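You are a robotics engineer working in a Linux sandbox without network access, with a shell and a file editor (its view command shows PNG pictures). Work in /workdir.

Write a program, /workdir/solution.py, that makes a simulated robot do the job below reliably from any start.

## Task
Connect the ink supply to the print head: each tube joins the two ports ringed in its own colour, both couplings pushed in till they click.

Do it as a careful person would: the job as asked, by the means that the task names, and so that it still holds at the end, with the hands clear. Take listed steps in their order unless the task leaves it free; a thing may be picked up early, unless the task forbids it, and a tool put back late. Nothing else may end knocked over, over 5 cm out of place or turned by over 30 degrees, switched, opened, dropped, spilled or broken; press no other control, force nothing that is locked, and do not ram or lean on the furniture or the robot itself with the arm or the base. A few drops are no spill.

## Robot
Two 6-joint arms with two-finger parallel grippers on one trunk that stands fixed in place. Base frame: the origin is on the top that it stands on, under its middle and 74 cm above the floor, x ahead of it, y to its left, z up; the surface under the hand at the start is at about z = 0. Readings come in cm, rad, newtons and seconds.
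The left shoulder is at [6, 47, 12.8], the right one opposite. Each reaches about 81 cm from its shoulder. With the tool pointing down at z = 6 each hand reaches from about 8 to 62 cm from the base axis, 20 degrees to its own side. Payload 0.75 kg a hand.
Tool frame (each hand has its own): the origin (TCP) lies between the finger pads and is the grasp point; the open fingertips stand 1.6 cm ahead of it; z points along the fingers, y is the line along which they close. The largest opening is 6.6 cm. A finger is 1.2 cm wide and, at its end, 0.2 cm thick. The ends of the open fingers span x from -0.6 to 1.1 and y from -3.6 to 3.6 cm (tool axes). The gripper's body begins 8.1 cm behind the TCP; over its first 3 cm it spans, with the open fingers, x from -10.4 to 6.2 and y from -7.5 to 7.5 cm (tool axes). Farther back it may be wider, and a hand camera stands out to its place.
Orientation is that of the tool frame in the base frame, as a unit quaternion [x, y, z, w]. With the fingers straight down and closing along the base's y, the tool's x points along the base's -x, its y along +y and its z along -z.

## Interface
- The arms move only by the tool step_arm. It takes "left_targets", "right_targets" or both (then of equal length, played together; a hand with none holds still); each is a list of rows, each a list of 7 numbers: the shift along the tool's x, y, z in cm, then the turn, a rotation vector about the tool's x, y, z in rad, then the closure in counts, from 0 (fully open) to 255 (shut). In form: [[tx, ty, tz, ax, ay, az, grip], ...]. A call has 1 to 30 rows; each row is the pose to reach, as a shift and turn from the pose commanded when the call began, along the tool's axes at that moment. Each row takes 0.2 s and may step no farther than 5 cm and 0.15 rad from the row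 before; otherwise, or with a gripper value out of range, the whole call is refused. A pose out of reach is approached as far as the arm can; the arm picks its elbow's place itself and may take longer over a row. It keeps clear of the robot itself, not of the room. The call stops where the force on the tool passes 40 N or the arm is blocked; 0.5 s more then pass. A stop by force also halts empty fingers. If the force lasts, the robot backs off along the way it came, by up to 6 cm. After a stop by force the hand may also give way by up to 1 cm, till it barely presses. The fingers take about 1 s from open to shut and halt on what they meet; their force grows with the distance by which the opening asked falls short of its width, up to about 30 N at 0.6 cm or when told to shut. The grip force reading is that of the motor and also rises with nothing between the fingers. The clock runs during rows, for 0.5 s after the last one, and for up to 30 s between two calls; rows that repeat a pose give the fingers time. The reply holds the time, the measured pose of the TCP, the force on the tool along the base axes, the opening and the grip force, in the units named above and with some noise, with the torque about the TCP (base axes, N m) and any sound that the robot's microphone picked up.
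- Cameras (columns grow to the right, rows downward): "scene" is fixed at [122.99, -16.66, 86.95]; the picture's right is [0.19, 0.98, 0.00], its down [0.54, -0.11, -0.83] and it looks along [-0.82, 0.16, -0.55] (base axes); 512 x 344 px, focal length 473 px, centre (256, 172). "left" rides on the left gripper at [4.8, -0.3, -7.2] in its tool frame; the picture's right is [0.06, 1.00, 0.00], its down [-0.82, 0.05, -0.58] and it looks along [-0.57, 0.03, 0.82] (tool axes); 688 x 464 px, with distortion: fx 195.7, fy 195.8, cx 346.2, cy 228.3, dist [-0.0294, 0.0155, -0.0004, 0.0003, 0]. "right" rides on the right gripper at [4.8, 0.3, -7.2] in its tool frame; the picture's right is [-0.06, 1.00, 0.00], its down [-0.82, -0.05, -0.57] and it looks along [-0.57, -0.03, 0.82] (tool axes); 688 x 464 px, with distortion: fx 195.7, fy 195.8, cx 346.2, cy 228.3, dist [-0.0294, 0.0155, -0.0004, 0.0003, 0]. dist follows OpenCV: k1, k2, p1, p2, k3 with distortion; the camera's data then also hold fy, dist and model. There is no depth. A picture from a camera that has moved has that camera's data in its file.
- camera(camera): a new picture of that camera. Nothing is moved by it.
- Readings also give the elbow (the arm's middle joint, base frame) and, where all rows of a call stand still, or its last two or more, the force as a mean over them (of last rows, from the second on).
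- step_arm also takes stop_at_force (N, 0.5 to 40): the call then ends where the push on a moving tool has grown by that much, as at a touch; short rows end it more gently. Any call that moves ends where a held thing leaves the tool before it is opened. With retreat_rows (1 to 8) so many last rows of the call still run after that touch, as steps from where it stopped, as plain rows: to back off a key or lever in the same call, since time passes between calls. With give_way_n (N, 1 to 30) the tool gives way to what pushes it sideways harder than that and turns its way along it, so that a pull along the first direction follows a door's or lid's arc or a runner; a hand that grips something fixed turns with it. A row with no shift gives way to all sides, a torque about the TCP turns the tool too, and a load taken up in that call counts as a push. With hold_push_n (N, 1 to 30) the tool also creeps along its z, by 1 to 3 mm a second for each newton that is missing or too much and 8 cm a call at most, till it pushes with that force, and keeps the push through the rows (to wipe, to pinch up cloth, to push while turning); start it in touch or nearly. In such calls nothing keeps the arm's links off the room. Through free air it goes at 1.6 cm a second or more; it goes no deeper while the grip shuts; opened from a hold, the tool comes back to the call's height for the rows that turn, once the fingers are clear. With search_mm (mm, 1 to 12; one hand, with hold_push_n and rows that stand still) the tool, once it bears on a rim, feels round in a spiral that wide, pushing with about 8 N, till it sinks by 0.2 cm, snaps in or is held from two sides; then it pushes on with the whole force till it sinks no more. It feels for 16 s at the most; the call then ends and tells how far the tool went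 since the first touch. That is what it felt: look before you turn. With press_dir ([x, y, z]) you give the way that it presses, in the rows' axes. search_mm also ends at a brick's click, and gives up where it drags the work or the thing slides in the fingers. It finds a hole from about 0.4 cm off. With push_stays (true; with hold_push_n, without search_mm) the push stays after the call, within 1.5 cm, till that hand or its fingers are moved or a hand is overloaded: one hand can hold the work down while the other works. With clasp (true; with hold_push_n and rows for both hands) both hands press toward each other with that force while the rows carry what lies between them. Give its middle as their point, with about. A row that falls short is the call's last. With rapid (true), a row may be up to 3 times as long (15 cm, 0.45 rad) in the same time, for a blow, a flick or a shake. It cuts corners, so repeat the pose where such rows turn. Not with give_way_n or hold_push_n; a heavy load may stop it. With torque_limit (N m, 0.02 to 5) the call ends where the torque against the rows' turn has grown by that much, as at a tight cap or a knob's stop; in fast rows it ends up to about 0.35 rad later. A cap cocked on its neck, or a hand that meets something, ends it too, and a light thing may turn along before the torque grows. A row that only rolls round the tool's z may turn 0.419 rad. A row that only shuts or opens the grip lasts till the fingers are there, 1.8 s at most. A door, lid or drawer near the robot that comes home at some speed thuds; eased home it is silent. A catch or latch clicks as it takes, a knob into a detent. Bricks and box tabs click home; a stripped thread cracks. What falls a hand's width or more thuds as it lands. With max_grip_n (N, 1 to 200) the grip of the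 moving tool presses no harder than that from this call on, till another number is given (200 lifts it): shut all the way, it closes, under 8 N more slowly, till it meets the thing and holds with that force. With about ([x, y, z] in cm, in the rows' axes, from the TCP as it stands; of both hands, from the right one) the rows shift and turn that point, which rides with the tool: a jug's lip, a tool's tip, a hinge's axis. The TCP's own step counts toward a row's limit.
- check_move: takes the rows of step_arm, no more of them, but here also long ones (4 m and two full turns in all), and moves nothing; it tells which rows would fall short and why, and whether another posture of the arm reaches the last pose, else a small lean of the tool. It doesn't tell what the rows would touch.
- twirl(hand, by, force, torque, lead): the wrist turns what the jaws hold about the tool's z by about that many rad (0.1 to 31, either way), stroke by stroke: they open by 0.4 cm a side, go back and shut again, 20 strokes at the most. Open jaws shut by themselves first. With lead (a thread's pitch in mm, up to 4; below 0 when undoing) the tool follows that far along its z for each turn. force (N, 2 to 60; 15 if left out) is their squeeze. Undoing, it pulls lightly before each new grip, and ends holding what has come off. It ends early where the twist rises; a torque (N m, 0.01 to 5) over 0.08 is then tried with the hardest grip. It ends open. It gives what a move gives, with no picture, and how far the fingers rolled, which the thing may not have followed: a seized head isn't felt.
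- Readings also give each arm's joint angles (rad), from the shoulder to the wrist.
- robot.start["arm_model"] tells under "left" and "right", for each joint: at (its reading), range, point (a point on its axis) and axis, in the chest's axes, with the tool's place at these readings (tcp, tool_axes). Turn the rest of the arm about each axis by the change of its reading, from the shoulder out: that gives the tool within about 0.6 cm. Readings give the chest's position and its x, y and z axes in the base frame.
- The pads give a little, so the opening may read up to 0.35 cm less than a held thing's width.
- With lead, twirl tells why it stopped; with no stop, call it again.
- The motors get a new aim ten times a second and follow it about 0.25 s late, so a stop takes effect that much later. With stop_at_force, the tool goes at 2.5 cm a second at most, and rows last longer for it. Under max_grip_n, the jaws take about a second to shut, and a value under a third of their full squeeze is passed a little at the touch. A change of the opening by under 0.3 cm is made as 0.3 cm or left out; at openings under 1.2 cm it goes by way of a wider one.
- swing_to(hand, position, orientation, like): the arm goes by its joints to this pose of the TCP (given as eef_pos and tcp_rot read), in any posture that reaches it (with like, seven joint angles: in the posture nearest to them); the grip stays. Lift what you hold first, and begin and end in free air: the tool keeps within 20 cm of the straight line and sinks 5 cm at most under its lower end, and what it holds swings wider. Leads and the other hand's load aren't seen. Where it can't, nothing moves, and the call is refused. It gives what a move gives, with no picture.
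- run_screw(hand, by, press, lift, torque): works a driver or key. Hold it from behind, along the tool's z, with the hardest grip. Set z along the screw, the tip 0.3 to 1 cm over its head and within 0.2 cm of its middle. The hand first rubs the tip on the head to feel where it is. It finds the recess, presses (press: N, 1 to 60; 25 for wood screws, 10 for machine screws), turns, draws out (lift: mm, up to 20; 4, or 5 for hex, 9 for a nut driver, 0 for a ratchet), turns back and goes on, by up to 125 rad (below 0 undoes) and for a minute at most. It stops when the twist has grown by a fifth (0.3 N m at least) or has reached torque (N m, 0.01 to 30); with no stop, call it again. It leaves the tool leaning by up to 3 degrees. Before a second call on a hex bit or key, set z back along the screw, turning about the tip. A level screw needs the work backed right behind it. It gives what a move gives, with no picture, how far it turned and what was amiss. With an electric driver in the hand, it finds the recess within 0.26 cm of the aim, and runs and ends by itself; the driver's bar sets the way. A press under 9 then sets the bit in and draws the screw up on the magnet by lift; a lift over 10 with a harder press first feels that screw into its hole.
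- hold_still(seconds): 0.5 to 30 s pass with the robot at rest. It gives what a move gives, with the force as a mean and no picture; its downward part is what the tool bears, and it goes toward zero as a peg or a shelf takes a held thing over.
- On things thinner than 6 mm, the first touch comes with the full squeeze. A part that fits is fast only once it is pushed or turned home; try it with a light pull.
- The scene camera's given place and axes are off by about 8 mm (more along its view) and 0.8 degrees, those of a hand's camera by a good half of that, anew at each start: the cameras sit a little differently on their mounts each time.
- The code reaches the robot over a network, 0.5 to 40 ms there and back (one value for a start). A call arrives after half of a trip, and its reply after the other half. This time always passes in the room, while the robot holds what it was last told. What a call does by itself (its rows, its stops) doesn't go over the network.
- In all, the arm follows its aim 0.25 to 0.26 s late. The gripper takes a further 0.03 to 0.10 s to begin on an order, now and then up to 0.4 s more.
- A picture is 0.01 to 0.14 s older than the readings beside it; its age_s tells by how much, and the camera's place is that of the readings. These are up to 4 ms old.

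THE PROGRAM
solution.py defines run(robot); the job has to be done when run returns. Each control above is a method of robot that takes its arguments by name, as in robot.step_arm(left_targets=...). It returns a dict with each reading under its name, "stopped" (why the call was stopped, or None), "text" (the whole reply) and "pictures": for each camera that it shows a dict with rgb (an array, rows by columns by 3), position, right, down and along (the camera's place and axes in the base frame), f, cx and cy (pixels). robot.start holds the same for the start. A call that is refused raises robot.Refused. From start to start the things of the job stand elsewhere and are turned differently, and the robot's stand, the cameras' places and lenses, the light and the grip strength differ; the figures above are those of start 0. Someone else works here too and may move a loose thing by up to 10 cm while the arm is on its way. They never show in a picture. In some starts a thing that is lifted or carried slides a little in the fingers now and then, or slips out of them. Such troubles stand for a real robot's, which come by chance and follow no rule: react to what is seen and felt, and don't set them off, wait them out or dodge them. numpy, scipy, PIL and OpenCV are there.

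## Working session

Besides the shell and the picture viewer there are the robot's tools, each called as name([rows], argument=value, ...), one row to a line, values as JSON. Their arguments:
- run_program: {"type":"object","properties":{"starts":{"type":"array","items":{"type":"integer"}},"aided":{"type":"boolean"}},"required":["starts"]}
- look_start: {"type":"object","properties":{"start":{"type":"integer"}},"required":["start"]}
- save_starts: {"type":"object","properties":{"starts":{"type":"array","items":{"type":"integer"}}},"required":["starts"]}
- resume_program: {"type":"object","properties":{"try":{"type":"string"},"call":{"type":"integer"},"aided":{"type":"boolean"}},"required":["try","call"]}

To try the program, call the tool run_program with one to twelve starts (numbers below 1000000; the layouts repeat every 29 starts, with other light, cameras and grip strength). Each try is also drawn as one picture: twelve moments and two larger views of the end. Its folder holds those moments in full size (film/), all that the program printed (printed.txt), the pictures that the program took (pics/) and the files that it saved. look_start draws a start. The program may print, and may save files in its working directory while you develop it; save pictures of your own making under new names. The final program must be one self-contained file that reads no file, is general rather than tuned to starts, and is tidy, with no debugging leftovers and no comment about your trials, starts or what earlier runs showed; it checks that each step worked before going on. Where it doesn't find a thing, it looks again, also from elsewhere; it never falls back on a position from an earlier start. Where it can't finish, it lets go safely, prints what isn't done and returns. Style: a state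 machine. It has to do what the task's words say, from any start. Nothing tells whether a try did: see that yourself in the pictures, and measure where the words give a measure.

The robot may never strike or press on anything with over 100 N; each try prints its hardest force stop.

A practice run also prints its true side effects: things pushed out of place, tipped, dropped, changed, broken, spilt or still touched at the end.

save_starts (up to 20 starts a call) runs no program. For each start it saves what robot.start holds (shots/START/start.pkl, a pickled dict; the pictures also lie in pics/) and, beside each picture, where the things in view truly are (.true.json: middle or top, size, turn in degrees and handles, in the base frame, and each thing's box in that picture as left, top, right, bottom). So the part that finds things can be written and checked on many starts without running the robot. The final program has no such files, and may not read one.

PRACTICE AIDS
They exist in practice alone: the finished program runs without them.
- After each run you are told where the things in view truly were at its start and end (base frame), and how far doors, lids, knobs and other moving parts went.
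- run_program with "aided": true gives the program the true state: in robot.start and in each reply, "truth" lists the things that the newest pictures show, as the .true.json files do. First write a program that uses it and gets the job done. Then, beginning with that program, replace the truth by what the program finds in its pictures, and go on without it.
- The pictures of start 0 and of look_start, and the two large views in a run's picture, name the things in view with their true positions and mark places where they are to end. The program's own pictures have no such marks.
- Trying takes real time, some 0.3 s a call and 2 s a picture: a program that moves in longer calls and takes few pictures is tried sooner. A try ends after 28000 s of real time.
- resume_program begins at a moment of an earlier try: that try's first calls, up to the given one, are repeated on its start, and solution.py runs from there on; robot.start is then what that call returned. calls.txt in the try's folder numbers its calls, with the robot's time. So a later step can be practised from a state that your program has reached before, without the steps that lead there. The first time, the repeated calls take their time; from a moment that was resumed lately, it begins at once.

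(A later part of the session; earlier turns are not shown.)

```bash
cd /workdir && cat src/a_head.py && cat src/e_map.py | sed -n 120,219p && sed -n 60,114p src/f_room.py
```

```text
"""Connect the ink supply to the print head: six tubes, twelve push-fit couplings.

Each arm serves the row of ports on its own side.  It first calibrates itself on the
coloured rings, then finds, picks up, aims and pushes home one coupling at a time.
Lengths are in cm, angles in rad, forces in N, all in the base frame.
"""
import collections
import itertools

import cv2
import numpy as np
from scipy import ndimage

SIDES = {'left': 1, 'right': -1}
COLOURS = ('blue', 'pink', 'yellow', 'green', 'white', 'black')
UP = np.array([0.0, 0.0, 1.0])

# Sizes of the parts.  Places along a coupling count from the middle of its body.
PORT_HEIGHT = 4.0
RING_RADIUS = 1.445
BODY_RADIUS = 0.7
BODY_HALF = 1.25
STEM_END = 2.2
TUBE_RADIUS = 0.2
TUBE_LENGTH = 48.5
LATCHED_DEPTH = 0.92
LATCH_PLAY = 0.42

# The hand leans by this much toward the stem, so its camera looks straight down on it.
LEAN = np.radians(35)
OPEN = 6.6


# ---------------------------------------------------------------- geometry

def rotation(vector):
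    return cv2.Rodrigues(np.asarray(vector, float))[0]


def rotation_vector(matrix):
    skew = np.array([matrix[2, 1] - matrix[1, 2], matrix[0, 2] - matrix[2, 0],
                     matrix[1, 0] - matrix[0, 1]]) / 2
    sine = np.linalg.norm(skew)
    return skew * np.arctan2(sine, (np.trace(matrix) - 1) / 2) / max(sine, 1e-12)


def quaternion_matrix(quaternion):
    vector = np.array(quaternion[:3], float)
    sine = max(np.linalg.norm(vector), 1e-12)
    return rotation(vector / sine * 2 * np.arctan2(sine, quaternion[3]))


def squared_up(matrix):
    u, _, vt = np.linalg.svd(matrix)
    return u @ vt


def level(heading):
    return np.array([np.cos(heading), np.sin(heading), 0.0])


def wrapped(angle):
    return (angle + np.pi) % (2 * np.pi) - np.pi


def apart(a, b):
    """The distance between places or poses, as seen from above."""
    return np.linalg.norm(np.asarray(a)[..., :2] - np.asarray(b)[..., :2], axis=-1)


def mirrored(points):
    points = np.array(points, float)
    return np.vstack([points, points * [1, -1, 1]])


def hand_axes(heading, lean=LEAN, roll=0.0):
    """Tool axes with x toward the heading, the fingers leaning that way, rolled about it."""
    ahead = level(heading)
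    x = ahead * np.cos(lean) + UP * np.sin(lean)
    z = ahead * np.sin(lean) - UP * np.cos(lean)
    return rotation(ahead * roll) @ np.column_stack([x, np.cross(z, x), z])


class Chain:
    """Kinematics of one arm."""

    def __init__(self, model, chest):
        self.joints = [i for i, axis in enumerate(model['axis']) if any(axis)]
        self.rest = np.array(model['at'])[self.joints]
        self.points = np.array(model['point'])[self.joints] + chest
        axes = np.array(model['axis'])[self.joints]
        self.axes = axes / np.linalg.norm(axes, axis=1, keepdims=True)
        self.limits = np.array(model['range'])[self.joints]
        self.tcp = np.array(model['tcp']) + chest
        self.tool = squared_up(np.array(model['tool_axes']).T)

    def links(self, q):
        """The tool's place and axes, and each joint's point and axis."""
        turn, shift, points, axes = np.eye(3), np.zeros(3), [], []
        for point, axis, angle in zip(self.points, self.axes, q - self.rest):
            points.append(turn @ point + shift)
            axes.append(turn @ axis)
            turn = turn @ rotation(axis * angle)
            shift = points[-1] - turn @ point
        return turn @ self.tcp + shift, turn @ self.tool, np.array(points), np.array(axes)

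    def pose(self, q):
        return self.links(q)[:2]

    def jacobian(self, q, point):
        points, axes = self.links(q)[2:]
        return np.vstack([np.cross(axes, point - points).T, axes.T])

    def solve(self, place, tool, seed):
        """Joint angles near the seed that reach the pose, or None."""
        q = np.array(seed, float)
        for _ in range(25):
            at, turn, points, axes = self.links(q)
            error = np.r_[place - at, rotation_vector(tool @ turn.T)]
            if np.abs(error).max() < 1e-4:
                return q
            jacobian = np.vstack([np.cross(axes, at - points).T, axes.T])
            step = np.linalg.lstsq(jacobian, error, rcond=None)[0]
            q += step * min(1.0, 0.4 / np.abs(step).max())
        return None
        spots = self.origin + np.argwhere(crest)[::3, ::-1][:1500] * self.STEP
        if not len(spots):
            return np.zeros((0, 3))
        poses = np.array([[[*spot, h] for h in np.arange(0, np.pi, np.pi / 20)] for spot in spots])
        fit = (self.read(self.scores[colour], laid(self.LINE, poses)).mean(-1)
               - 2 * self.read(self.scores[colour], laid(self.VERGES, poses)).mean(-1))
        return poses[np.arange(len(spots)), fit.argmax(1)][fit.max(1) > 0.6]

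    def cover(self, colour, zone, pose):
        return float(self.read(self.scores[colour], laid(zone, pose)).mean())

    def crowding(self, colour, pose):
        """How much else lies where the fingers shut on this coupling, its shadow apart."""
        covers = {other: self.cover(other, self.BETWEEN_FINGERS, pose) for other in COLOURS}
        covers['black'] = min(covers['black'], 3 * self.cover('black', self.BEYOND_SHADOW, pose))
        return sum(covers.values()) - covers[colour]

    def riders(self, colour, pose):
        """The colours of the tubes that lie on this coupling's tube, the nearest first."""
        along, across = np.arange(-2.4, -13, -0.2), np.arange(-5, 5, 0.07)
        points = laid(np.array(list(itertools.product(along, across))), pose).reshape(len(along), -1, 2)
        own = self.read(cv2.GaussianBlur(self.scores[colour], (0, 0), 0.1 / self.STEP), points)
        # Trace the tube as the smoothest way along its colour, then see what interrupts it.
        total, steps = -20 * across ** 2, []
        for line in own:
            ways = total - 5 * (across[:, None] - across) ** 2
            steps.append(ways.argmax(1))
            total = ways.max(1) + line
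        way = [total.argmax()]
        for step in steps[:0:-1]:
            way.insert(0, step[way[0]])
        trace = np.arange(len(along)), way
        gaps = (own[trace] < 0.3) & ndimage.binary_dilation((own[trace] > 0.5) | (along > -2.5), iterations=5)
        covered = {other: gaps & (self.read(score, points[trace]) > 0.5)
                   for other, score in self.scores.items() if other != colour}
        return sorted((other for other in covered if covered[other].sum() > 1),
                      key=lambda other: covered[other].argmax())

    def clutter(self, colour, points):
        """How much of other tubes lies at the points, and which of them show the table top."""
        others = np.max([score for c, score in self.scores.items() if c != colour], 0)
        return self.read(others, points), self.read(self.seen * self.top, points) > 0.9


def stand_off(view, fingers, row, colour):
    """How far short of home the coupling of this colour stands in its port; None if it isn't seen."""
    outs, shifts = np.arange(1.6, 3.9, 0.025), np.arange(-0.3, 1.0, 0.025)
    sides = np.array([0.5, 0.58] if colour == 'white' else [0.05, 0.15, 0.25, 0.5, 0.58])
    sides = np.r_[sides, -sides]
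    pixels = view.pixels(row.port(colour) + np.outer(sides, row.along)[:, None] + np.outer(outs, row.out))
    rgb = sample(view.image, pixels)
    body = rgb[:, outs < 2.3]
    if (sample(fingers.astype(np.float32), pixels).max() > 0
            or hue_scores(body, table_colour(view))[colour].mean() < 0.25):
        return None
    # The body ends where its own colour does; its shoulders show a little farther out.
    unlike = np.linalg.norm(rgb - np.median(body, 1, keepdims=True), axis=-1)
    steps = ndimage.gaussian_filter1d(unlike, 4, axis=1, order=1)
    score = np.mean([np.interp(shifts + 2.58 + 0.12 * (abs(side) > 0.4), outs, step)
                     for side, step in zip(sides, steps)], 0)
    dbg('seat', colour, shifts[score.argmax()], score.max())  #dbg
    return shifts[score.argmax()] if score.max() > 4 and shifts[score.argmax()] > -0.17 else None


def front_edge(view, middle, ahead):
    """How far a held coupling sits ahead of where its middle is thought to be, or None."""
    table = table_colour(view)
    steps = np.arange(-3.6, 3.6, 0.025)
    shifts = np.arange(-1.0, 1.0, 0.025)
    score = 0
    for sides, end, sign, weight in (((0.38, 0.46, 0.54), BODY_HALF, 1, 1.0), ((0.05, 0.1), STEM_END, 1, 0.6),
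                                     ((0.48, 0.55), -BODY_HALF, -1, 0.5)):
        sides = np.r_[sides, -np.array(sides)]
        rise = np.sqrt(BODY_RADIUS ** 2 - sides ** 2) * (end != STEM_END)
        lines = middle + np.outer(sides, np.cross(UP, ahead)) + np.outer(rise, UP)
        rgb = sample(view.image, view.pixels(lines[:, None] + np.outer(steps, ahead)))
        r, g, b = np.moveaxis(np.log((rgb + 6) / (table + 6)), -1, 0)
        bare = (past(np.hypot(r - g, b - g), 0.3, 0.08) * past(g, -1.7, -1.2)).mean(0)
        step = ndimage.gaussian_filter1d(bare, 5, order=1) * 12.5
        score = score + weight * sign * np.interp(shifts + end, steps, step)
    dbg('edge', shifts[score.argmax()], score.max())  #dbg
    return shifts[score.argmax()] if score.max() > 0.6 else None


def stem_dip(view, middle, ahead):
    """By what angle a held coupling points lower than it is thought to, told by its rims."""
    rims = mirrored([[2.19, 0.03, 0.1], [2.19, 0.1, 0.1], [1.32, 0.1, 0.62], [1.32, 0.38, 0.5],
                     [1.32, 0.52, 0.35], [-1.3, 0.53, -0.35], [-1.3, 0.2, 0.4], [-2.06, 0.08, 0.2],
                     [-2.06, 0.26, -0.18]])
    light = cv2.GaussianBlur(np.log(view.image + 20), (0, 0), 0.8)
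    edges = np.tanh(np.linalg.norm(np.gradient(light, axis=0), axis=-1) / 0.2)
    axes = hand_axes(np.arctan2(ahead[1], ahead[0]), np.arcsin(ahead[2])) * [1, -1, -1]
    shifts = np.array(list(itertools.product(np.arange(-0.5, 0.3, 0.025), (-0.08, 0, 0.08),
                                             np.arange(-0.3, 0.75, 0.1))))

    def fit(dip):
        points = middle + (shifts[:, None] + rims @ rotation([0, dip, 0]).T) @ axes.T
        return sample(edges, view.pixels(points)).mean(-1).max()

    return max(np.radians(np.arange(-20, 41, 2)), key=fit)
        for foot in self.feet * feet:
            radius = np.where(points[:, 2] < 4, self.FOOT_RADIUS, 8.0)
            gaps.append(apart(points, foot) - radius)
        return float(np.min(gaps, initial=50))

    def clearance(self, arm, q, opening):
        place, tool, joints, _ = arm.chain.links(q + arm.offset)
        fingers, body = (place + points @ tool.T for points in hand_hull(opening))
        forearm = joints[2] + np.outer(np.linspace(0, 1, 6), joints[4] - joints[2])
        return min(self.gap(np.vstack([fingers, body]), arm.side),
                   self.gap(forearm, arm.side, feet=False) - 3.5, body[:, 2].min() - 0.5,
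                   arm.sign * body[:, 1].min() + 32 if arm.sign > 0 else 32 - body[:, 1].max())


class Grasp:
    """A way to come down on a thing whose middle lies at this pose (x, y, heading).

    A 'deep' grasp takes a coupling with the fingertips on the table, a 'shallow' one with
    the fingertips above any tube beside it; a 'tube' grasp takes a tube, whose coupling
    lies by lead ahead of it.
    """

    HOVER = 6.0
    OPENINGS = {'deep': 2.8, 'shallow': 2.3, 'tube': 1.7}

    def __init__(self, pose, kind='deep', lean=LEAN, roll=0.0, flipped=False, lead=0.0):
        self.pose, self.style = np.array(pose, float), (kind, lean, roll, flipped, lead)
        self.kind, self.lean, self.flipped, self.lead = kind, lean, flipped, lead
        self.opening = self.OPENINGS[kind]
        self.coupling = self.pose + lead * level(pose[2])
        heading = pose[2] + np.pi * flipped
        self.tool = hand_axes(heading, lean, roll)
        self.up = rotation(level(heading) * roll) @ UP
        place = np.r_[pose[:2], TUBE_RADIUS if kind == 'tube' else BODY_RADIUS] - self.tool @ [0.17, 0, 1.3]
        if kind == 'tube':
            # Of two slanted fingers the lower comes down close by the tube, or the upper passes over it.
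            place += 1.3 * self.tool[2, 1] * self.tool[:, 1]
        spare = (place + finger_ends(self.opening) @ self.tool.T)[:, 2].min()
        self.place = place - self.up * (min(spare, 0) if kind == 'shallow' else spare) / self.up[2]

    def above(self, height):
        return self.place + height * self.up, self.tool

    def moved(self, pose):
        return Grasp(pose, *self.style)

    def clearance(self, arm, room):
        """The least gap on the way down; negative where it is out of reach."""
        gaps = []
        for height, opening in ((0, self.opening), (3, self.opening), (self.HOVER, OPEN)):
            q = arm.posture(*self.above(height))
            gaps.append(-1.0 if q is None else room.clearance(arm, q, opening))
            if gaps[-1] < 0:
                break
        return min(gaps)
```

```bash
cd /workdir && sed -n 1,440p src/g_job.py
```

```text
# ---------------------------------------------------------------- the job

class Job:
    """The state machine.  Each state is a method that returns the next one.

    Setting up, for each arm:  begin, find_ports, calibrate, feel_table; then make_order.
    For each end of a tube:    choose, find, pick, grip, carry, enter, push, release.
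    If it lies badly:          shift, tug or defer, and find it anew.
    If it jams or slips out:   back_out, lay_back or lost.
    If a step fails outright:  recover.
    At the end:                check_ports, reseat if need be, finish.
    """

    VISITS, LOOKS_PER_VISIT, RESEATS, FAULTS = 3, 7, 4, 8
    VIEWPOINTS = ((33, 16, 17), (30, 12, 14), (30, 21, 14), (38, 16, 22), (35, 8, 16))
    # Each push: its force, the depth that the tip must have reached, and the degrees to rock through.
    PUSHES = ((8, -0.2, (0, 0)), (10, 0.0, (0, 0)), (12, 0.05, (0, 0)), (14, 0.18, (0, 0)),
              (13, 0.28, (2, 4, 6, 6)), (13, 0.28, (3, 0, -2, -4, -6, -6)))
    AROUND = patch((-2.7, 2.4), (0.15, 2.0), 0.3)
    BEHIND = patch((-7.0, -3.0), (0.15, 0.5), 0.3)

    def __init__(self, robot):
        self.arms = {side: Arm(robot, side) for side in SIDES}
        self.room = Room(self.arms.values())
        self.viewpoints = {side: list(self.VIEWPOINTS) for side in SIDES}
        self.eyes, self.pitches = {}, Row.PITCHES
        # What has been seen.  An end is a pair (side, colour).
        self.plans, self.lying, self.edges = [], {}, {}
        self.port_error = {side: np.zeros(3) for side in SIDES}
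        # What is to be done, and what has been tried.
        self.to_clear, self.order, self.clearing = [], [], False
        self.rescued, self.deferred, self.unchecked, self.felt = set(), set(), set(), set()
        self.visits, self.reseats = collections.Counter(), collections.Counter()
        self.tugged, self.faults = collections.defaultdict(list), 0
        # The end in hand.
        self.side, self.colour, self.looks = 'right', None, 0
        self.pose = self.grasp = self.port = self.held = self.held_axis = None
        self.aims, self.aside, self.pitch, self.face = [], np.zeros(2), 0.0, 0.0
        self.gap, self.latched = 0.0, False

    def run(self):
        state = self.begin
        while state:
            dbg('STATE', state.__name__, self.side, self.colour)  #dbg
            try:
                state = state()
            except (self.arm.robot.Refused, ArithmeticError, ValueError, cv2.error) as fault:
                print(f'The step {state.__name__} failed: {fault}')
                self.faults += 1
                state = self.recover if self.faults <= self.FAULTS else None
        for side, colour in itertools.product(SIDES, COLOURS):
            if (side, colour) not in self.room.home:
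                print(f'Not done: the {colour} tube is not connected on the {side}.')

    # ------------------------------------------------------------ the arm at work

    @property
    def arm(self):
        return self.arms[self.side]

    @property
    def eye(self):
        return self.eyes[self.side]

    @property
    def row(self):
        return self.room.rows[self.side]

    @property
    def other_side(self):
        return 'left' if self.side == 'right' else 'right'

    @property
    def end(self):
        return self.side, self.colour

    def travel(self, place, tool, height=11.0):
        """Moves up, over and down to the pose by a way that is clear; tells whether it got there."""
        arm, place = self.arm, np.asarray(place, float)
        here, turn = arm.pose()
        opening = max(arm.reading('opening'), OPEN * (arm.grip == 0))
        face = max([row.middle[0] for row in self.room.rows.values()], default=0)
        best = None
        for out, top in ((0, height), (9, height), (14, height), (9, 7), (19, height + 5), (0, 0)):
            ways = [(np.maximum(p, [face + out, -np.inf, top]), r) for p, r in ((here, turn), (place, tool))]
            poses = [way for way, end in zip(ways, (here, place)) if np.linalg.norm(way[0] - end) > 0.8]
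            postures = arm.route(poses + [(place, tool)])
            if postures is None:
                continue
            gaps = [self.room.clearance(arm, q, opening) for q in [arm.q] + postures]
            spare = min(gaps) - min(1.5, gaps[0], gaps[-1]) + 0.1
            if best is None or spare > best[0]:
                best = spare, min(gaps), postures
            if spare >= 0:
                break
        if best is None or (best[0] < 0 and best[1] < 0.4):
            dbg('NO WAY', place, best and best[:2])  #dbg
            return False
        return not arm.follow(best[2])

    def park(self):
        self.arm.want_opening(OPEN)
        foot = self.arm.chain.points[0]
        return self.travel([foot[0] + 24, foot[1] - 3 * self.arm.sign, 22], hand_axes(np.pi, 0.35))

    def take_turn(self, side):
        if side != self.side:
            self.park()
            self.side, self.plans = side, []

    # ------------------------------------------------------------ looking

    def look_down(self):
        plan = Plan(self.eye.look(), self.eye.fingers, self.room)
        self.plans.insert(0, plan)
        return plan

    def survey(self, across=24.0):
        """Looks at the near and the far half of the table; notes and gives the couplings there."""
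        self.arm.want_opening(OPEN)
        plans = []
        for out, lean in ((19.5, 0.44), (27, 0.0)):
            place = [self.row.middle[0] + out, across * self.arm.sign, 19]
            if self.travel(place, hand_axes(np.pi, lean)):
                plans.append(self.look_down())
        seen = {(self.side, colour): self.loose_end(plans, colour) for colour in COLOURS}
        seen = {end: pose for end, pose in seen.items() if pose is not None and end not in self.room.home}
        self.lying.update(seen)
        return seen

    def other_port(self, colour):
        """The port that holds the other end of this tube, if that is home."""
        home = (self.other_side, colour) in self.room.home
        return self.room.rows[self.other_side].port(colour) if home else None

    def loose_end(self, plans, colour):
        """The pose of the coupling of this colour that this arm is to take, if it is in view."""
        port, found = self.other_port(colour), []
        for plan in plans:
            for likeness, pose in plan.couplings(colour):
                if port is None:
                    mine = self.arm.sign * pose[1] > -2
                else:
                    pixel = plan.view.pixels(port + BODY_HALF * self.row.out)
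                    mine = apart(plan.view.on_plane(pixel, UP * BODY_RADIUS, UP), pose) > 4
                if mine:
                    found.append((likeness + 0.01 * self.arm.sign * pose[1], pose))
        return max(found, key=lambda item: item[0], default=(0, None))[1]

    def clutter(self, zone, poses):
        """The share of the zone about each pose that other tubes cover; unseen places count some."""
        points = laid(zone, poses)
        amount = np.full(points.shape[:-1], 0.2)
        for plan in reversed(self.plans):
            others, seen = plan.clutter(self.colour, points)
            amount[seen] = others[seen]
        return amount.mean(-1)

    def hover(self, sighted):
        """Hovers over the grasp and sets it by the poses sighted from there; False if that fails."""
        for _ in range(3):
            if not self.travel(*self.grasp.above(Grasp.HOVER)):
                return False
            poses = sighted(self.look_down())
            if not len(poses):
                return False
            change = poses[0] - self.grasp.pose
            dbg('close', poses[0], change, self.plans[0].crowding(self.colour, poses[0]))  #dbg
            self.grasp = self.grasp.moved(poses[0])
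            if self.grasp.clearance(self.arm, self.room) < 0.4:
                return False
            if np.linalg.norm(change[:2]) < 2 and abs(wrapped(change[2])) < 0.35:
                return True
        return False

    def near_couplings(self, plan):
        poses = [pose for _, pose in plan.couplings(self.colour) if apart(pose, self.grasp.pose) < 11]
        if poses:
            self.pose = self.lying[self.end] = poses[0]
        return poses

    def near_stretches(self, plan):
        poses = plan.stretches(self.colour)
        poses[:, 2] = self.grasp.pose[2] + wrapped(2 * (poses[:, 2] - self.grasp.pose[2])) / 2
        return poses[np.argsort(apart(poses, self.grasp.pose))]

    # ------------------------------------------------------------ planning

    def workable(self, pose, margin):
        """Whether the coupling can be taken there in the way that suits the ports."""
        return Grasp(pose).clearance(self.arm, self.room) > margin

    def outward(self, poses):
        """How far out on this arm's side of the two boxes the poses lie."""
        return self.arm.sign * (poses[..., 1] - np.mean([row.middle[1] for row in self.room.rows.values()]))

    def covered(self, poses, margin=0.0):
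        """Which poses will have tubes hanging over them by the time that this one's turn comes."""
        return self.room.under_tubes(poses, self.side, margin, self.order[:self.order.index(self.colour)])

    def in_the_way(self, pose):
        """Whether tubes that are connected before this one may come to lie on or over the coupling."""
        between_boxes = self.outward(pose) < 19 and pose[0] - self.row.middle[0] < 24
        return self.colour != self.order[0] and (between_boxes or self.covered(pose, -1.0))

    def on_brink(self, end):
        return self.lying[end][0] > self.edges[end[0]] - 2

    def rank(self, end):
        """Of a tube's two ends, one that a drag may draw under the connected tubes goes first."""
        side, colour = end
        exposed = end in self.lying and self.room.under_tubes(self.lying[end], side, 5.0)
        return self.visits[end], self.order.index(colour), not exposed, side != self.side

    def upright_grasp(self, pose, kind, lead=0.0):
        """The most upright grasp that can take the thing at this pose, or None."""
        slants = list(itertools.product((0, 15, -15, 30), (0, 8, 16, 24)))
        if kind == 'tube':
            # Fingertips that slant both ways meet a tube with their corners only, and lose it.
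            slants = [(lean, roll) for lean, roll in slants if abs(lean) + roll < 32] + [(0, 28), (0, 32)]
        styles = [(lean, way * roll, flipped) for (lean, roll), way, flipped
                  in itertools.product(slants, (1, -1), (False, True)) if roll or way > 0]
        for lean, roll, flipped in sorted(styles, key=lambda s: 0.7 * abs(s[0]) + abs(s[1]) + 3 * s[2]):
            grasp = Grasp(pose, kind, np.radians(lean), np.radians(roll), flipped, lead)
            if grasp.clearance(self.arm, self.room) > 0.65:
                return grasp
        return None

    def overhung(self, zone, pose):
        """Whether the last picture shows a connected tube that hangs over the zone about the pose."""
        return (self.room.under_tubes(pose, self.side, 1.8)
                and any(self.plans[0].cover(colour, zone, pose) > 0.03
                        for _, colour in self.room.home if colour != self.colour))

    def loose_riders(self):
        """The tubes, not yet connected on this side, that the last picture shows lying on this one."""
        return [colour for colour in self.plans[0].riders(self.colour, self.pose)
                if (self.side, colour) not in self.room.home]

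    def free_spot(self, grasp, least_move):
        """The grasp moved so that the coupling lies well in a clear place, or None."""
        pose, now = grasp.pose, grasp.coupling[:2]
        anchor = pose[:2] - 16 * level(pose[2])[:2]
        out, across = np.meshgrid(np.arange(8, 27.5, 0.4), np.arange(6, 40, 1.0))
        spots = np.column_stack([self.row.middle[0] + out.ravel(), self.arm.sign * across.ravel()])
        ends = np.column_stack([spots, np.arctan2(*(spots - anchor).T[::-1])])
        poses = np.column_stack([laid(np.array([[-grasp.lead, 0]]), ends)[:, 0], ends[:, 2]])
        spans, moves = apart(poses, anchor), apart(poses, pose)
        margins = self.edges[self.side] - spots[:, 0]
        costs = (30 * self.clutter(self.AROUND, ends) + 5 * self.clutter(self.BEHIND, ends)
                 + 0.04 * moves + 0.1 * np.abs(self.outward(ends) - 26) + 0.15 * (7 - margins).clip(0)
                 + 0.2 * (14 - spans).clip(0) + 1.5 * (np.abs(wrapped(poses[:, 2] - pose[2])) - 0.7).clip(0)
                 + 0.7 * self.covered(ends, 2.5) + 0.7 * self.covered(ends))
        fit = (moves >= least_move) & (moves < 24) & (margins > 4) & ~self.room.under_tubes(ends, self.side)
        port, far_end = self.other_port(self.colour), self.lying.get((self.other_side, self.colour))
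        if port is not None:
            far_end = port + 5 * self.row.out
            fit &= apart(spots, far_end) < max(TUBE_LENGTH - 6, apart(now, far_end))
        elif far_end is not None:
            reach = max(TUBE_LENGTH + 4, apart(now, far_end)) + max(-self.outward(far_end) - 24, 0)
            costs += 0.25 * (apart(spots, far_end) - reach).clip(0)
        for i in np.flatnonzero(fit)[np.argsort(costs[fit])][:400]:
            if self.workable(ends[i], 2.0) and grasp.moved(poses[i]).clearance(self.arm, self.room) > 1:
                dbg('spot', ends[i], costs[i])  #dbg
                return grasp.moved(poses[i])
        return None

    def farther_spot(self, grasp):
        """The grasp on a tube moved away from its coupling, so as to haul that along; or None."""
        poses = grasp.pose + np.array(list(itertools.product(range(-12, 13), range(-12, 13), [0])))
        moves, gains = apart(poses, grasp.pose), apart(poses, self.pose) - apart(grasp.pose, self.pose)
        costs = np.abs(gains - 10) + 0.3 * moves + 10 * self.clutter(self.AROUND * 0.6, poses)
        fit = ((moves > 5) & (poses[:, 0] > self.row.middle[0] + 12.5)
               & (poses[:, 0] < self.edges[self.side] - 4))
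        port = self.other_port(self.colour)
        if port is not None:
            far_end = port + 5 * self.row.out
            fit &= apart(poses, far_end) < apart(grasp.pose, far_end) + 1
        spots = (Grasp(pose, 'tube', 0.0, 0.0, grasp.flipped) for pose in poses[fit][np.argsort(costs[fit])])
        return next((spot for spot in spots if spot.clearance(self.arm, self.room) > 1), None)

    # ------------------------------------------------------------ taking and putting

    def touch_down(self, grasp):
        """Lowers the fingertips till they touch; gives how far above the table they stopped."""
        arm = self.arm
        arm.go(grasp.above(2.0), grasp.above(arm.floor + 0.55))
        postures = [arm.posture(*grasp.above(arm.floor + height)) for height in np.arange(0.4, -0.85, -0.15)]
        if all(q is not None for q in postures):
            lead = arm.lead(postures[0], postures[-1], arm.aim - arm.q)
            arm.send([q + lead for q in postures], stop_at_force=6)
        height = (arm.pose()[0] - grasp.place)[2]
        dbg('touch', arm.pose()[0] - grasp.place, arm.reply['stopped'] and arm.reply['stopped'][:70], arm.reading('contact_force'))  #dbg
        return height

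    def come_down(self, grasp):
        """Lowers the fingertips to the grasp, making up for what the joints' friction holds back."""
        arm, height = self.arm, self.arm.floor
        arm.go(grasp.above(2.0), grasp.above(height + 0.4))
        for _ in range(3):
            arm.go(grasp.above(height), free=False)
            excess = (arm.pose()[0] - grasp.place)[2] - arm.floor
            dbg('down', excess)  #dbg
            bearing = arm.reading('contact_force')[2] > 9
            if excess < 0.15 or bearing:
                break
            height -= min(excess, 0.4)

    def shut(self, aim):
        self.arm.want_opening(0)
        self.arm.send([aim] * 3)
        self.arm.set_opening(0)

    def take(self, grasp):
        """Comes down and shuts the fingers; gives the width that they hold and their height."""
        arm = self.arm
        arm.want_opening(grasp.opening)
        if grasp.kind == 'shallow':
            self.come_down(grasp)
        else:
            height = self.touch_down(grasp)
        if grasp.kind == 'tube':
            # The lower of two slanted fingers has to stay on the table while they shut.
            arm.go(grasp.above(height - 0.15 - grasp.opening / 2 * abs(grasp.tool[2, 1])), free=False)
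        self.shut(arm.ease_off() if grasp.kind == 'deep' else arm.aim)
        dbg('took', (arm.pose()[0] - grasp.place)[2] - arm.floor, arm.reading('opening'), arm.reading('grip_force'), arm.pose()[0] - grasp.place)  #dbg
        return arm.reading('opening'), (arm.pose()[0] - grasp.place)[2] - arm.floor

    def lift(self):
        """Lifts what is held, drawing a stem out from under any tube that lies across it."""
        place, tool = self.arm.pose()
        up, back = self.grasp.up, -level(self.grasp.pose[2]) * (self.grasp.kind != 'tube')
        for way in (3.0, 1.5, 0.0):
            if self.grasp.moved(self.grasp.pose + way * back).clearance(self.arm, self.room) > 0.6:
                break
        self.arm.go((place + 0.8 * up, tool), (place + 1.8 * up + 0.8 * way * back, tool),
                    (place + 5 * up + way * back, tool))

    def move_aside(self, spot, least_width, most_width):
        """Takes what lies under the hand and, if it has the right width, lays it on the spot."""
        if least_width < self.take(self.grasp)[0] < most_width:
            self.lift()
            self.put_down(spot)
        else:
            self.let_go(self.grasp.up)

    def holding(self):
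        return 0.95 < self.arm.reading('opening') < 1.6

    def let_go(self, up=UP):
        self.arm.set_opening(2.4)
        place, tool = self.arm.pose()
        self.arm.go((place + 5 * up, tool))

    def put_down(self, spot):
        if self.travel(*spot.above(2.5), height=6.5) and self.arm.reading('opening') > 0.05:
            self.arm.go(spot.above(self.arm.floor + 0.2))
        dbg('put', self.arm.reading('opening'))  #dbg
        self.let_go(spot.up)
        self.lying[self.end] = spot.coupling

    # ------------------------------------------------------------ at the port

    def aimed(self, depth, aside=(0, 0), pitch=0.0):
        """The tool's pose with the stem's tip so deep in the port, and so far aside of it."""
        lean = np.arctan2(self.held_axis[2], self.held_axis[0])
        tool = hand_axes(self.row.place[2] + np.pi, lean + self.pitch + pitch)
        tip = self.port + self.row.axes @ [-depth, *aside]
        return tip - tool @ (self.held + STEM_END * self.held_axis), tool

    def in_hand(self):
        """The held coupling's middle and the way that it points."""
        place, tool = self.arm.pose()
        return place + tool @ self.held, tool @ self.held_axis

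    def off_port(self):
        """The tip's depth in the port and its distance aside of it (along the row, up)."""
        middle, ahead = self.in_hand()
        out, *aside = (middle + STEM_END * ahead - self.port) @ self.row.axes
        return -out, np.array(aside)

    def depth(self):
        """The tip's depth in the port, counted from the face where that has been felt."""
        return self.off_port()[0] - self.face

    def sight_port(self, view):
        """Takes the port's place and the coupling's seat in the fingers from the view."""
        self.face = 0.0
        sighting = sight_row(view, self.row, 0.15)
        if sighting:
            seen, port = sighting[0], self.row.port(self.colour)
            error = view.place + view.axes @ seen.axes.T @ (port - seen.place) - port
            self.port = port + error * [0.5, 1.0, 0.5] + self.port_error[self.side]
        slide = front_edge(view, *self.in_hand())
        if slide is not None:
            self.held = self.held + slide * self.held_axis
        dbg('sight', sighting and error, slide, *self.off_port(), self.arm.reading('opening'), truth_of(self.colour, self.port))  #dbg

    def shove(self, force, rocks=(0, 0)):
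        """Presses along the port's axis, rocking up and down about the tip by these degrees."""
        arm = self.arm
        depth, aside = self.off_port()
        postures = [arm.posture(*self.aimed(depth, aside, np.radians(rock))) for rock in rocks]
        aims = [arm.pressing(q, self.port, -force * self.row.out) for q in postures if q is not None]
        if aims:
            arm.send([(arm.aim + aims[0]) / 2] + aims)
        dbg('shove', force, *self.off_port(), np.degrees(rotation_vector(arm.pose()[1] @ self.aimed(0)[1].T)), arm.reading('contact_force'), 'SNAP' * ('snap' in arm.reply['text']), (arm.reply['stopped'] or '')[:60], truth_now(self))  #dbg

    def feel_round(self, radius):
        """Slides the lightly pressed tip round a small circle, for it to drop into the hole."""
        arm, depth = self.arm, self.off_port()[0]
        angles = self.arm.sign * np.pi / 2 + np.arange(9) * np.pi / 4
        asides = [self.aside, *(self.aside + radius * np.column_stack([np.sin(angles), np.cos(angles)]))]
        aims = []
        for before, aside in zip(asides, asides[1:]):
            q = arm.posture(*self.aimed(depth, aside))
            if q is not None:
                aims.append(arm.pressing(q, self.port, -4.5 * self.row.out,
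                                         self.row.axes @ [0, *(aside - before)]))
        arm.send(aims)
        dbg('round', radius, *self.off_port(), truth_now(self))  #dbg

    def relax(self):
        self.arm.send([(self.arm.aim + self.arm.ease_off()) / 2, self.arm.ease_off()])

    # ------------------------------------------------------------ states

    def begin(self):
        """The right arm makes room for the left one."""
        self.take_turn('left')
        return self.find_ports

    def find_ports(self):
        """The arm looks for its row of ports, each time from another place."""
        arm, places = self.arm, self.viewpoints[self.side]
        if not places:
            print(f'The ports on the {self.side} were not found.')
            return self.finish
```

```bash
cd /workdir && sed -n 440,824p src/g_job.py
```

```text
            return self.finish
        self.room.rows.pop(self.side, None)
        arm.offset = np.zeros(6)
        arm.want_opening(OPEN)
        eye = self.eyes[self.side] = Eye(arm)
        self.travel(np.array(places.pop(0)) * [1, arm.sign, 1], hand_axes(np.pi))
        view = eye.look()
        eye.row = find_row(view, arm.sign, self.pitches)
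        if not (eye.row and eye.note(view, 1.0)):
            return self.find_ports
        eye.fit()
        self.room.rows[self.side] = eye.row
        return self.calibrate

    def calibrate(self):
        """The arm learns its own errors from views of the rings, which all have to agree."""
        arm, eye, row, views = self.arm, self.eye, self.row, []
        for out, along, z, turn in ((17, -7, 14, 0), (13, 3, 11, -0.7), (10, 8, 9, -0.2), (13, 4, 7, -1.0),
                                    (8, -8, 8, 0), (13, -6, 7, 0.9), (6.5, 6, 7, 0), (18, 6, 19, 0)):
            place = row.middle + row.axes @ [out, along * arm.sign, z - PORT_HEIGHT]
            if eye.misfit < 2 and self.travel(place, hand_axes(np.pi + turn * arm.sign), height=0):
                views.append(eye.look())
                if eye.note(views[-1], 1.0):
                    eye.fit()
                    dbg('calib', len(eye.sightings), eye.misfit)  #dbg
        if len(eye.sightings) < 5 or eye.misfit >= 2:
            self.pitches = [pitch for pitch in Row.PITCHES if pitch != row.pitch]
            return self.find_ports
        eye.find_fingers(views)
        eye.fit()
        dbg('calib', len(eye.sightings), np.degrees(arm.offset), eye.mount[:3], row.place, eye.misfit)  #dbg
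        return self.feel_table

    def feel_table(self):
        """Notes where the couplings lie, where the table ends and at what reading it is met."""
        arm, heights = self.arm, []
        self.survey()
        self.edges[self.side] = max([plan.table_end() for plan in self.plans], default=np.inf)
        dbg('table', self.edges)  #dbg
        for out in (12, 22):
            wish = np.array([self.row.middle[0] + out, 20 * arm.sign, arm.sign * np.pi / 2])
            poses = wish + np.array(list(itertools.product(np.arange(-3, 3.1, 0.5), range(-12, 21), [0])))
            costs = (self.clutter(patch((-1.2, 1.2), (0.3, 1.5), 0.3), poses)
                     + 0.001 * apart(poses, wish))
            grasp = Grasp(poses[costs.argmin()], 'tube', 0.0)
            arm.want_opening(grasp.opening)
            if self.travel(*grasp.above(3), height=5):
                heights.append(self.touch_down(grasp))
                arm.go(grasp.above(5))
        arm.floor = min(np.mean(heights), min(heights) + 0.1) if heights else 0.0
        if self.other_side in self.room.rows:
            return self.make_order
        self.take_turn(self.other_side)
        self.pitches = Row.PITCHES
        return self.find_ports

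    def make_order(self):
        """The tube nearest to the boxes goes first; before that, ill-placed ends are moved."""
        def out(end):
            pose = self.lying.get(end)
            return 15 if pose is None else pose[0] - self.room.rows[end[0]].middle[0]

        self.order = sorted(COLOURS, key=lambda colour: sum(out((side, colour)) for side in SIDES))
        middle = np.mean([row.middle[1] for row in self.room.rows.values()])
        self.to_clear = sorted((end for end in itertools.product(SIDES, COLOURS) if end not in self.lying
                                or out(end) < 12 or abs(self.lying[end][1] - middle) < 19),
                               key=lambda end: (end[0] != self.side, -out(end)))
        dbg('order', self.to_clear, self.order, self.lying)  #dbg
        return self.choose

    def choose(self):
        """Chooses the next end; one that may fall off the table is moved before all else."""
        for end in sorted(set(self.lying) - self.room.home - self.rescued):
            if self.on_brink(end):
                self.rescued.add(end)
                self.to_clear.insert(0, end)
        self.clearing = bool(self.to_clear)
        if self.clearing:
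            side, self.colour = self.to_clear.pop(0)
        else:
            ends = [end for end in itertools.product(SIDES, COLOURS)
                    if end not in self.room.home and self.visits[end] < self.VISITS]
            if not ends:
                return self.check_ports
            side, self.colour = min(ends, key=self.rank)
            self.visits[side, self.colour] += 1
        self.take_turn(side)
        self.looks = 0
        return self.find

    def find(self):
        """Looks for the coupling and decides how to get at it."""
        self.looks += 1
        if self.looks > self.LOOKS_PER_VISIT:
            return self.choose
        self.plans, self.felt, self.port = [], set(), None
        for across in (24, 11, 36):
            self.pose = self.survey(across).get(self.end)
            if self.pose is not None:
                break
        else:
            return self.tug
        dbg('found', self.pose)  #dbg
        if not self.workable(self.pose, 1.0):
            return self.shift
        if self.clearing:
            ill_placed = self.in_the_way(self.pose) or self.on_brink(self.end)
            return self.shift if ill_placed and self.looks < 3 else self.choose
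        return self.pick

    def shift(self):
        """Takes the coupling by its upper half, clear of other tubes, and moves it to a free spot."""
        self.grasp = self.upright_grasp(self.pose, 'shallow')
        if self.grasp is None or self.looks % 3 == 0:
            return self.tug
        if not self.hover(self.near_couplings):
            return self.find if self.looks % 2 else self.tug
        dbg('style', np.degrees(self.grasp.style[1:3]), self.grasp.style[3])  #dbg
        beside_coupling = self.plans[0].crowding(self.colour, self.pose) > 0.38
        if beside_coupling and self.looks % 3 == 1:
            return self.tug
        if self.looks < 5 and self.overhung(self.AROUND, self.pose):
            return self.tug
        spot = self.free_spot(self.grasp, 1.5 * self.looks)
        if spot is None:
            return self.tug
        self.move_aside(spot, 1.12, 2.0)
        return self.find

    def tug(self):
        """Draws a coupling that is hidden or out of reach into the open by its tube."""
        goal, tried = self.lying.get(self.end, self.row.port(self.colour))[:2], self.tugged[self.end]
        if len(tried) > 1 and len(self.plans) < 4:
            self.survey(11)
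        poses = np.vstack([np.zeros((0, 3))] + [plan.stretches(self.colour) for plan in self.plans])
        poses = poses[apart(poses, goal) > 3.8]
        behind = apart(poses, goal)
        if not len(poses):
            return self.find
        toward = goal - poses[:, :2] + [0, 3 * self.arm.sign]
        poses[:, 2] += np.pi * (np.cos(poses[:, 2] - np.arctan2(toward[:, 1], toward[:, 0])) < 0)
        costs = (np.interp(behind, [3.5, 12, 40], [0, 8.5, 13]) + 80 * self.clutter(self.AROUND * 0.6, poses)
                 + 2 * (self.row.middle[0] + 4 - poses[:, 0]).clip(0)
                 + 0.3 * (-self.arm.sign * poses[:, 1]).clip(0) + 3 * self.room.under_tubes(poses, self.side))
        for spot in tried:
            costs += np.interp(apart(poses, spot), [1.3, 2, 6], [6, 3, 0])
        for _ in range(40):
            i = costs.argmin()
            self.grasp = self.upright_grasp(poses[i], 'tube', 0.9 * min(behind[i], 10))
            if self.grasp:
                break
            costs[apart(poses, poses[i]) < 0.9] = np.inf
        else:
            return self.find
        dbg('tug', self.grasp.pose, np.degrees(self.grasp.style[1:3]), self.grasp.style[3])  #dbg
        tried.append(poses[i, :2])
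        if not self.hover(self.near_stretches) or self.overhung(self.AROUND * 0.7, self.grasp.pose):
            return self.find
        far_off = behind[i] > 12 and self.pose is not None
        spot = self.farther_spot(self.grasp) if far_off else self.free_spot(self.grasp, 5.0)
        dbg('haul', far_off and spot and spot.pose)  #dbg
        if spot is not None:
            self.move_aside(spot, 0.05, 0.45)
        return self.find

    def pick(self):
        """Hovers over the coupling and sees whether it lies free."""
        self.grasp = Grasp(self.pose)
        if not self.hover(self.near_couplings):
            return self.find if self.looks % 2 else self.tug
        if self.end not in self.deferred and self.loose_riders():
            return self.defer
        choosy = self.looks < 5
        if choosy and self.overhung(self.AROUND, self.pose):
            return self.tug
        if choosy and self.plans[0].crowding(self.colour, self.pose) > 0.04:
            return self.shift
        return self.grip

    def grip(self):
        """Takes the coupling deep between the fingers and notes how it sits there."""
        width, height = self.take(self.grasp)
        if not 1.0 < width < 1.6 or (self.looks < 5 and (width > 1.36 or height > 0.18)):
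            self.let_go()
            return self.shift if width > 1.0 or self.looks % 2 == 0 else self.find
        place, tool = self.arm.pose()
        heading, dip = np.arctan2(tool[1, 0], tool[0, 0]), LEAN - self.grasp.lean
        middle = place + level(heading) * ((np.r_[self.grasp.pose[:2], 0] - place) @ level(heading))
        # The camera and the fingertips differ on where the table is; take the middle way.
        table = 0.05 + 0.5 * min(place[2] - self.grasp.place[2], self.arm.floor)
        middle[2] = table + BODY_RADIUS * np.cos(dip) + BODY_HALF * np.sin(dip)
        view, ahead = self.eye.look(), hand_axes(heading, -dip)[:, 0]
        middle += ahead * (front_edge(view, middle, ahead) or 0)
        # A tube that rises behind it tips a coupling on its nose; the hand has to tip with it.
        seen_dip = np.clip(dip + stem_dip(view, middle, ahead), 0, LEAN)
        dbg('dip', np.degrees(dip), np.degrees(seen_dip))  #dbg
        if abs(seen_dip - dip) > (0.09 if dip else 0.15) and self.looks <= self.LOOKS_PER_VISIT:
            self.let_go()
            self.looks += 1
            self.grasp = Grasp([*middle[:2], heading], lean=LEAN - seen_dip)
            return self.grip if self.grasp.clearance(self.arm, self.room) > 0.6 else self.shift
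        self.held = tool.T @ (middle - place) * [1, 0, 1]
        self.held_axis = tool.T @ ahead * [1, 0, 1]
        dbg('held', self.held, self.held_axis, truth_of(self.colour, middle))  #dbg
        self.lift()
        return self.carry

    def defer(self):
        """Lets the tube that lies on this one go first, so that it is not dragged along."""
        rider = self.loose_riders()[0]
        self.order.sort(key=lambda colour: colour != rider)
        self.deferred.add(self.end)
        self.visits[self.end] -= 1
        return self.choose

    def carry(self):
        """Brings the coupling before its port and aims anew from there."""
        self.port = self.row.port(self.colour) + self.port_error[self.side]
        self.pitch, self.latched, self.arm.clicked = 0.0, False, False
        arrived = self.holding() and self.travel(*self.aimed(-3.2, (0, 1.2)), height=8)
        if not self.holding():
            return self.lost
        if not arrived:
            return self.lay_back
        self.arm.go(self.aimed(-1.6))
        self.sight_port(self.eye.look())
        self.aims = [(0, 0), (0, 0.45), (0, -0.45), (0, 0.9)]
        return self.enter

    def enter(self):
        """Feels for the hole with the stem's tip, at the next place that is to be tried."""
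        if not self.aims:
            return self.lay_back
        self.aside = np.array(self.aims.pop(0))
        arm = self.arm
        if self.off_port()[0] > -1.0:
            arm.go(self.aimed(-1.3, self.aside))
        for depth in (-0.7, -0.45, -0.25):
            arm.go(self.aimed(depth, self.aside))
            dbg('near', *self.off_port(), arm.trail.T.ravel() * 1e3)  #dbg
            if depth > -0.5 and np.abs(self.off_port()[1] - self.aside).max() < 0.06:
                break
        arm.go(self.aimed(0.0, self.aside), free=False)
        for radius in (0, 0.15, 0.3):
            if radius:
                self.feel_round(radius)
            self.shove(6)
            if not self.holding():
                return self.lost
            self.face = np.clip(self.off_port()[0], -0.2, self.face)
            if arm.clicked or self.depth() > 0.15:
                return self.push
        # The depth is too unsure to tell the face from the hole's mouth; a firmer push does.
        return self.push if self.depth() > 0.05 else self.enter

    def push(self):
        """Pushes along the port's axis, rocking about the tip if need be, till it clicks."""
        for force, least_depth, rocks in self.PUSHES:
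            if (self.arm.clicked or self.arm.reply['stopped'] or not self.holding()
                    or not least_depth < self.depth() < 1.3):
                break
            self.shove(force, rocks)
            if self.latched and force > 12:
                return self.release
        if self.arm.clicked:
            return self.release
        return self.enter if self.depth() < 0.18 and self.aims else self.back_out

    def back_out(self):
        """After a jam, draws the stem out and, once in each grip, sets it at another slant."""
        self.eye.look()  #dbg
        # The hand can only get deeper than the port allows if the coupling gives way in the fingers.
        gave_way = self.depth() > 1.05
        self.relax()
        self.arm.go(self.aimed(-1.6, self.aside), free=False)
        if not self.holding():
            return self.lost
        view = self.eye.look()
        self.sight_port(view)
        dbg('dip back', np.degrees(stem_dip(view, *self.in_hand())))  #dbg
        if gave_way or self.pitch or stem_dip(view, *self.in_hand()) > 0.3:
            return self.lay_back
        self.pitch, self.latched = np.copysign(0.12, self.aside[1]), False
        self.aims = [self.aside] + [aim for aim in ((0, 0), (0, 0.3), (0, -0.3)) if aim != tuple(self.aside)]
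        return self.enter

    def release(self):
        """Lets go of a coupling that is home."""
        arm = self.arm
        self.relax()
        if self.end not in self.felt:
            depth, aside = self.off_port()
            error = np.clip([LATCHED_DEPTH - depth, *aside], -0.15, 0.15)
            self.port_error[self.side] += 0.4 * self.row.axes @ error
        self.room.home.add(self.end)
        self.visits[self.other_side, self.colour] = 0
        self.unchecked = set(SIDES)
        arm.set_opening(2.3)
        place, tool = arm.pose()
        arm.go((place + 1.5 * UP + 0.5 * self.row.out, tool), (place + 6 * UP + 3 * self.row.out, tool))
        dbg('HOME', self.end, truth_now(self))  #dbg
        return self.choose

    def lay_back(self):
        """Lays the coupling down again, to take it anew."""
        if self.port is not None and self.off_port()[0] > -3:
            self.arm.go(self.aimed(-3.2, (0, 1.2)))
        spot = self.free_spot(self.grasp, 3.0) or self.grasp
        self.travel(*spot.above(5), height=8)
        self.put_down(spot)
        return self.find

    def lost(self):
        """The coupling has left the fingers."""
        self.lying[self.end] = np.r_[self.arm.pose()[0][:2], 0]
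        self.relax()
        self.let_go(UP + 0.4 * self.row.out)
        return self.find

    def check_ports(self):
        """Looks along a row to see that every coupling still sits all the way in its port."""
        if not self.unchecked:
            return self.finish
        self.take_turn(self.side if self.side in self.unchecked else min(self.unchecked))
        self.arm.want_opening(OPEN)
        # A coupling that lies below its port can pass for one in it, but not from two places.
        gaps = {colour: [] for side, colour in self.room.home if side == self.side}
        for along in (4, -4, 9, -9):
            place = self.row.middle + self.row.axes @ [8.5, along * self.arm.sign, 8]
            if not gaps or not self.travel(place, hand_axes(np.pi)):
                continue
            sighting = sight_row(self.eye.look(), self.row, 0.15)
            for colour in list(gaps) if sighting else ():
                gap = stand_off(sighting[0], self.eye.fingers, self.row, colour)
                gaps[colour] += [] if gap is None else [gap]
                if len(gaps[colour]) > 1 and np.median(gaps[colour]) < 0.12:
                    del gaps[colour]
        dbg('check', {c: np.round(g, 2) for c, g in gaps.items()})  #dbg
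        for colour, seen in gaps.items():
            self.colour, self.gap = colour, np.median(seen) if len(seen) > 1 else 0.2
            if len(seen) > 1 or self.end not in self.felt:
                if self.reseats[self.end] < self.RESEATS:
                    return self.reseat
                self.room.home.remove(self.end)
                self.visits[self.end] = self.VISITS
        self.unchecked.remove(self.side)
        return self.check_ports

    def reseat(self):
        """Feels for a coupling that was not seen to be home, to push it in again."""
        arm, depth = self.arm, LATCHED_DEPTH - self.gap
        self.reseats[self.end] += 1
        self.grasp = Grasp([self.row.middle[0] + 15, 26 * arm.sign, arm.sign * np.pi / 2])
        self.held = self.grasp.tool.T @ (np.r_[self.grasp.pose[:2], BODY_RADIUS] - self.grasp.place)
        self.held_axis = self.grasp.tool.T @ level(self.grasp.pose[2])
        self.port = self.row.port(self.colour) + self.port_error[self.side]
        self.aside, self.pitch, self.face, self.looks = np.zeros(2), 0.0, 0.0, 0
        self.aims, self.latched, arm.clicked = [], self.gap < LATCH_PLAY, False
        arm.want_opening(2.3)
        if not self.travel(*self.aimed(depth, (0, 4))):
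            return self.check_ports
        arm.go(self.aimed(depth, (0, 1)), self.aimed(depth))
        self.room.home.remove(self.end)
        self.visits[self.end] = min(self.visits[self.end], self.VISITS - 1)
        self.felt.add(self.end)
        self.shut(arm.ease_off())
        return self.push if self.holding() else self.lost

    def recover(self):
        """After a refused move or a fit that failed: empties the hand, then goes on or gives up."""
        if self.holding():
            self.lay_back()
        else:
            self.let_go()
        if self.faults == self.FAULTS:
            return self.finish
        return self.choose if self.order else self.find_ports

    def finish(self):
        """Takes the hand clear of the work."""
        self.park()


def run(robot):
    Job(robot).run()
```

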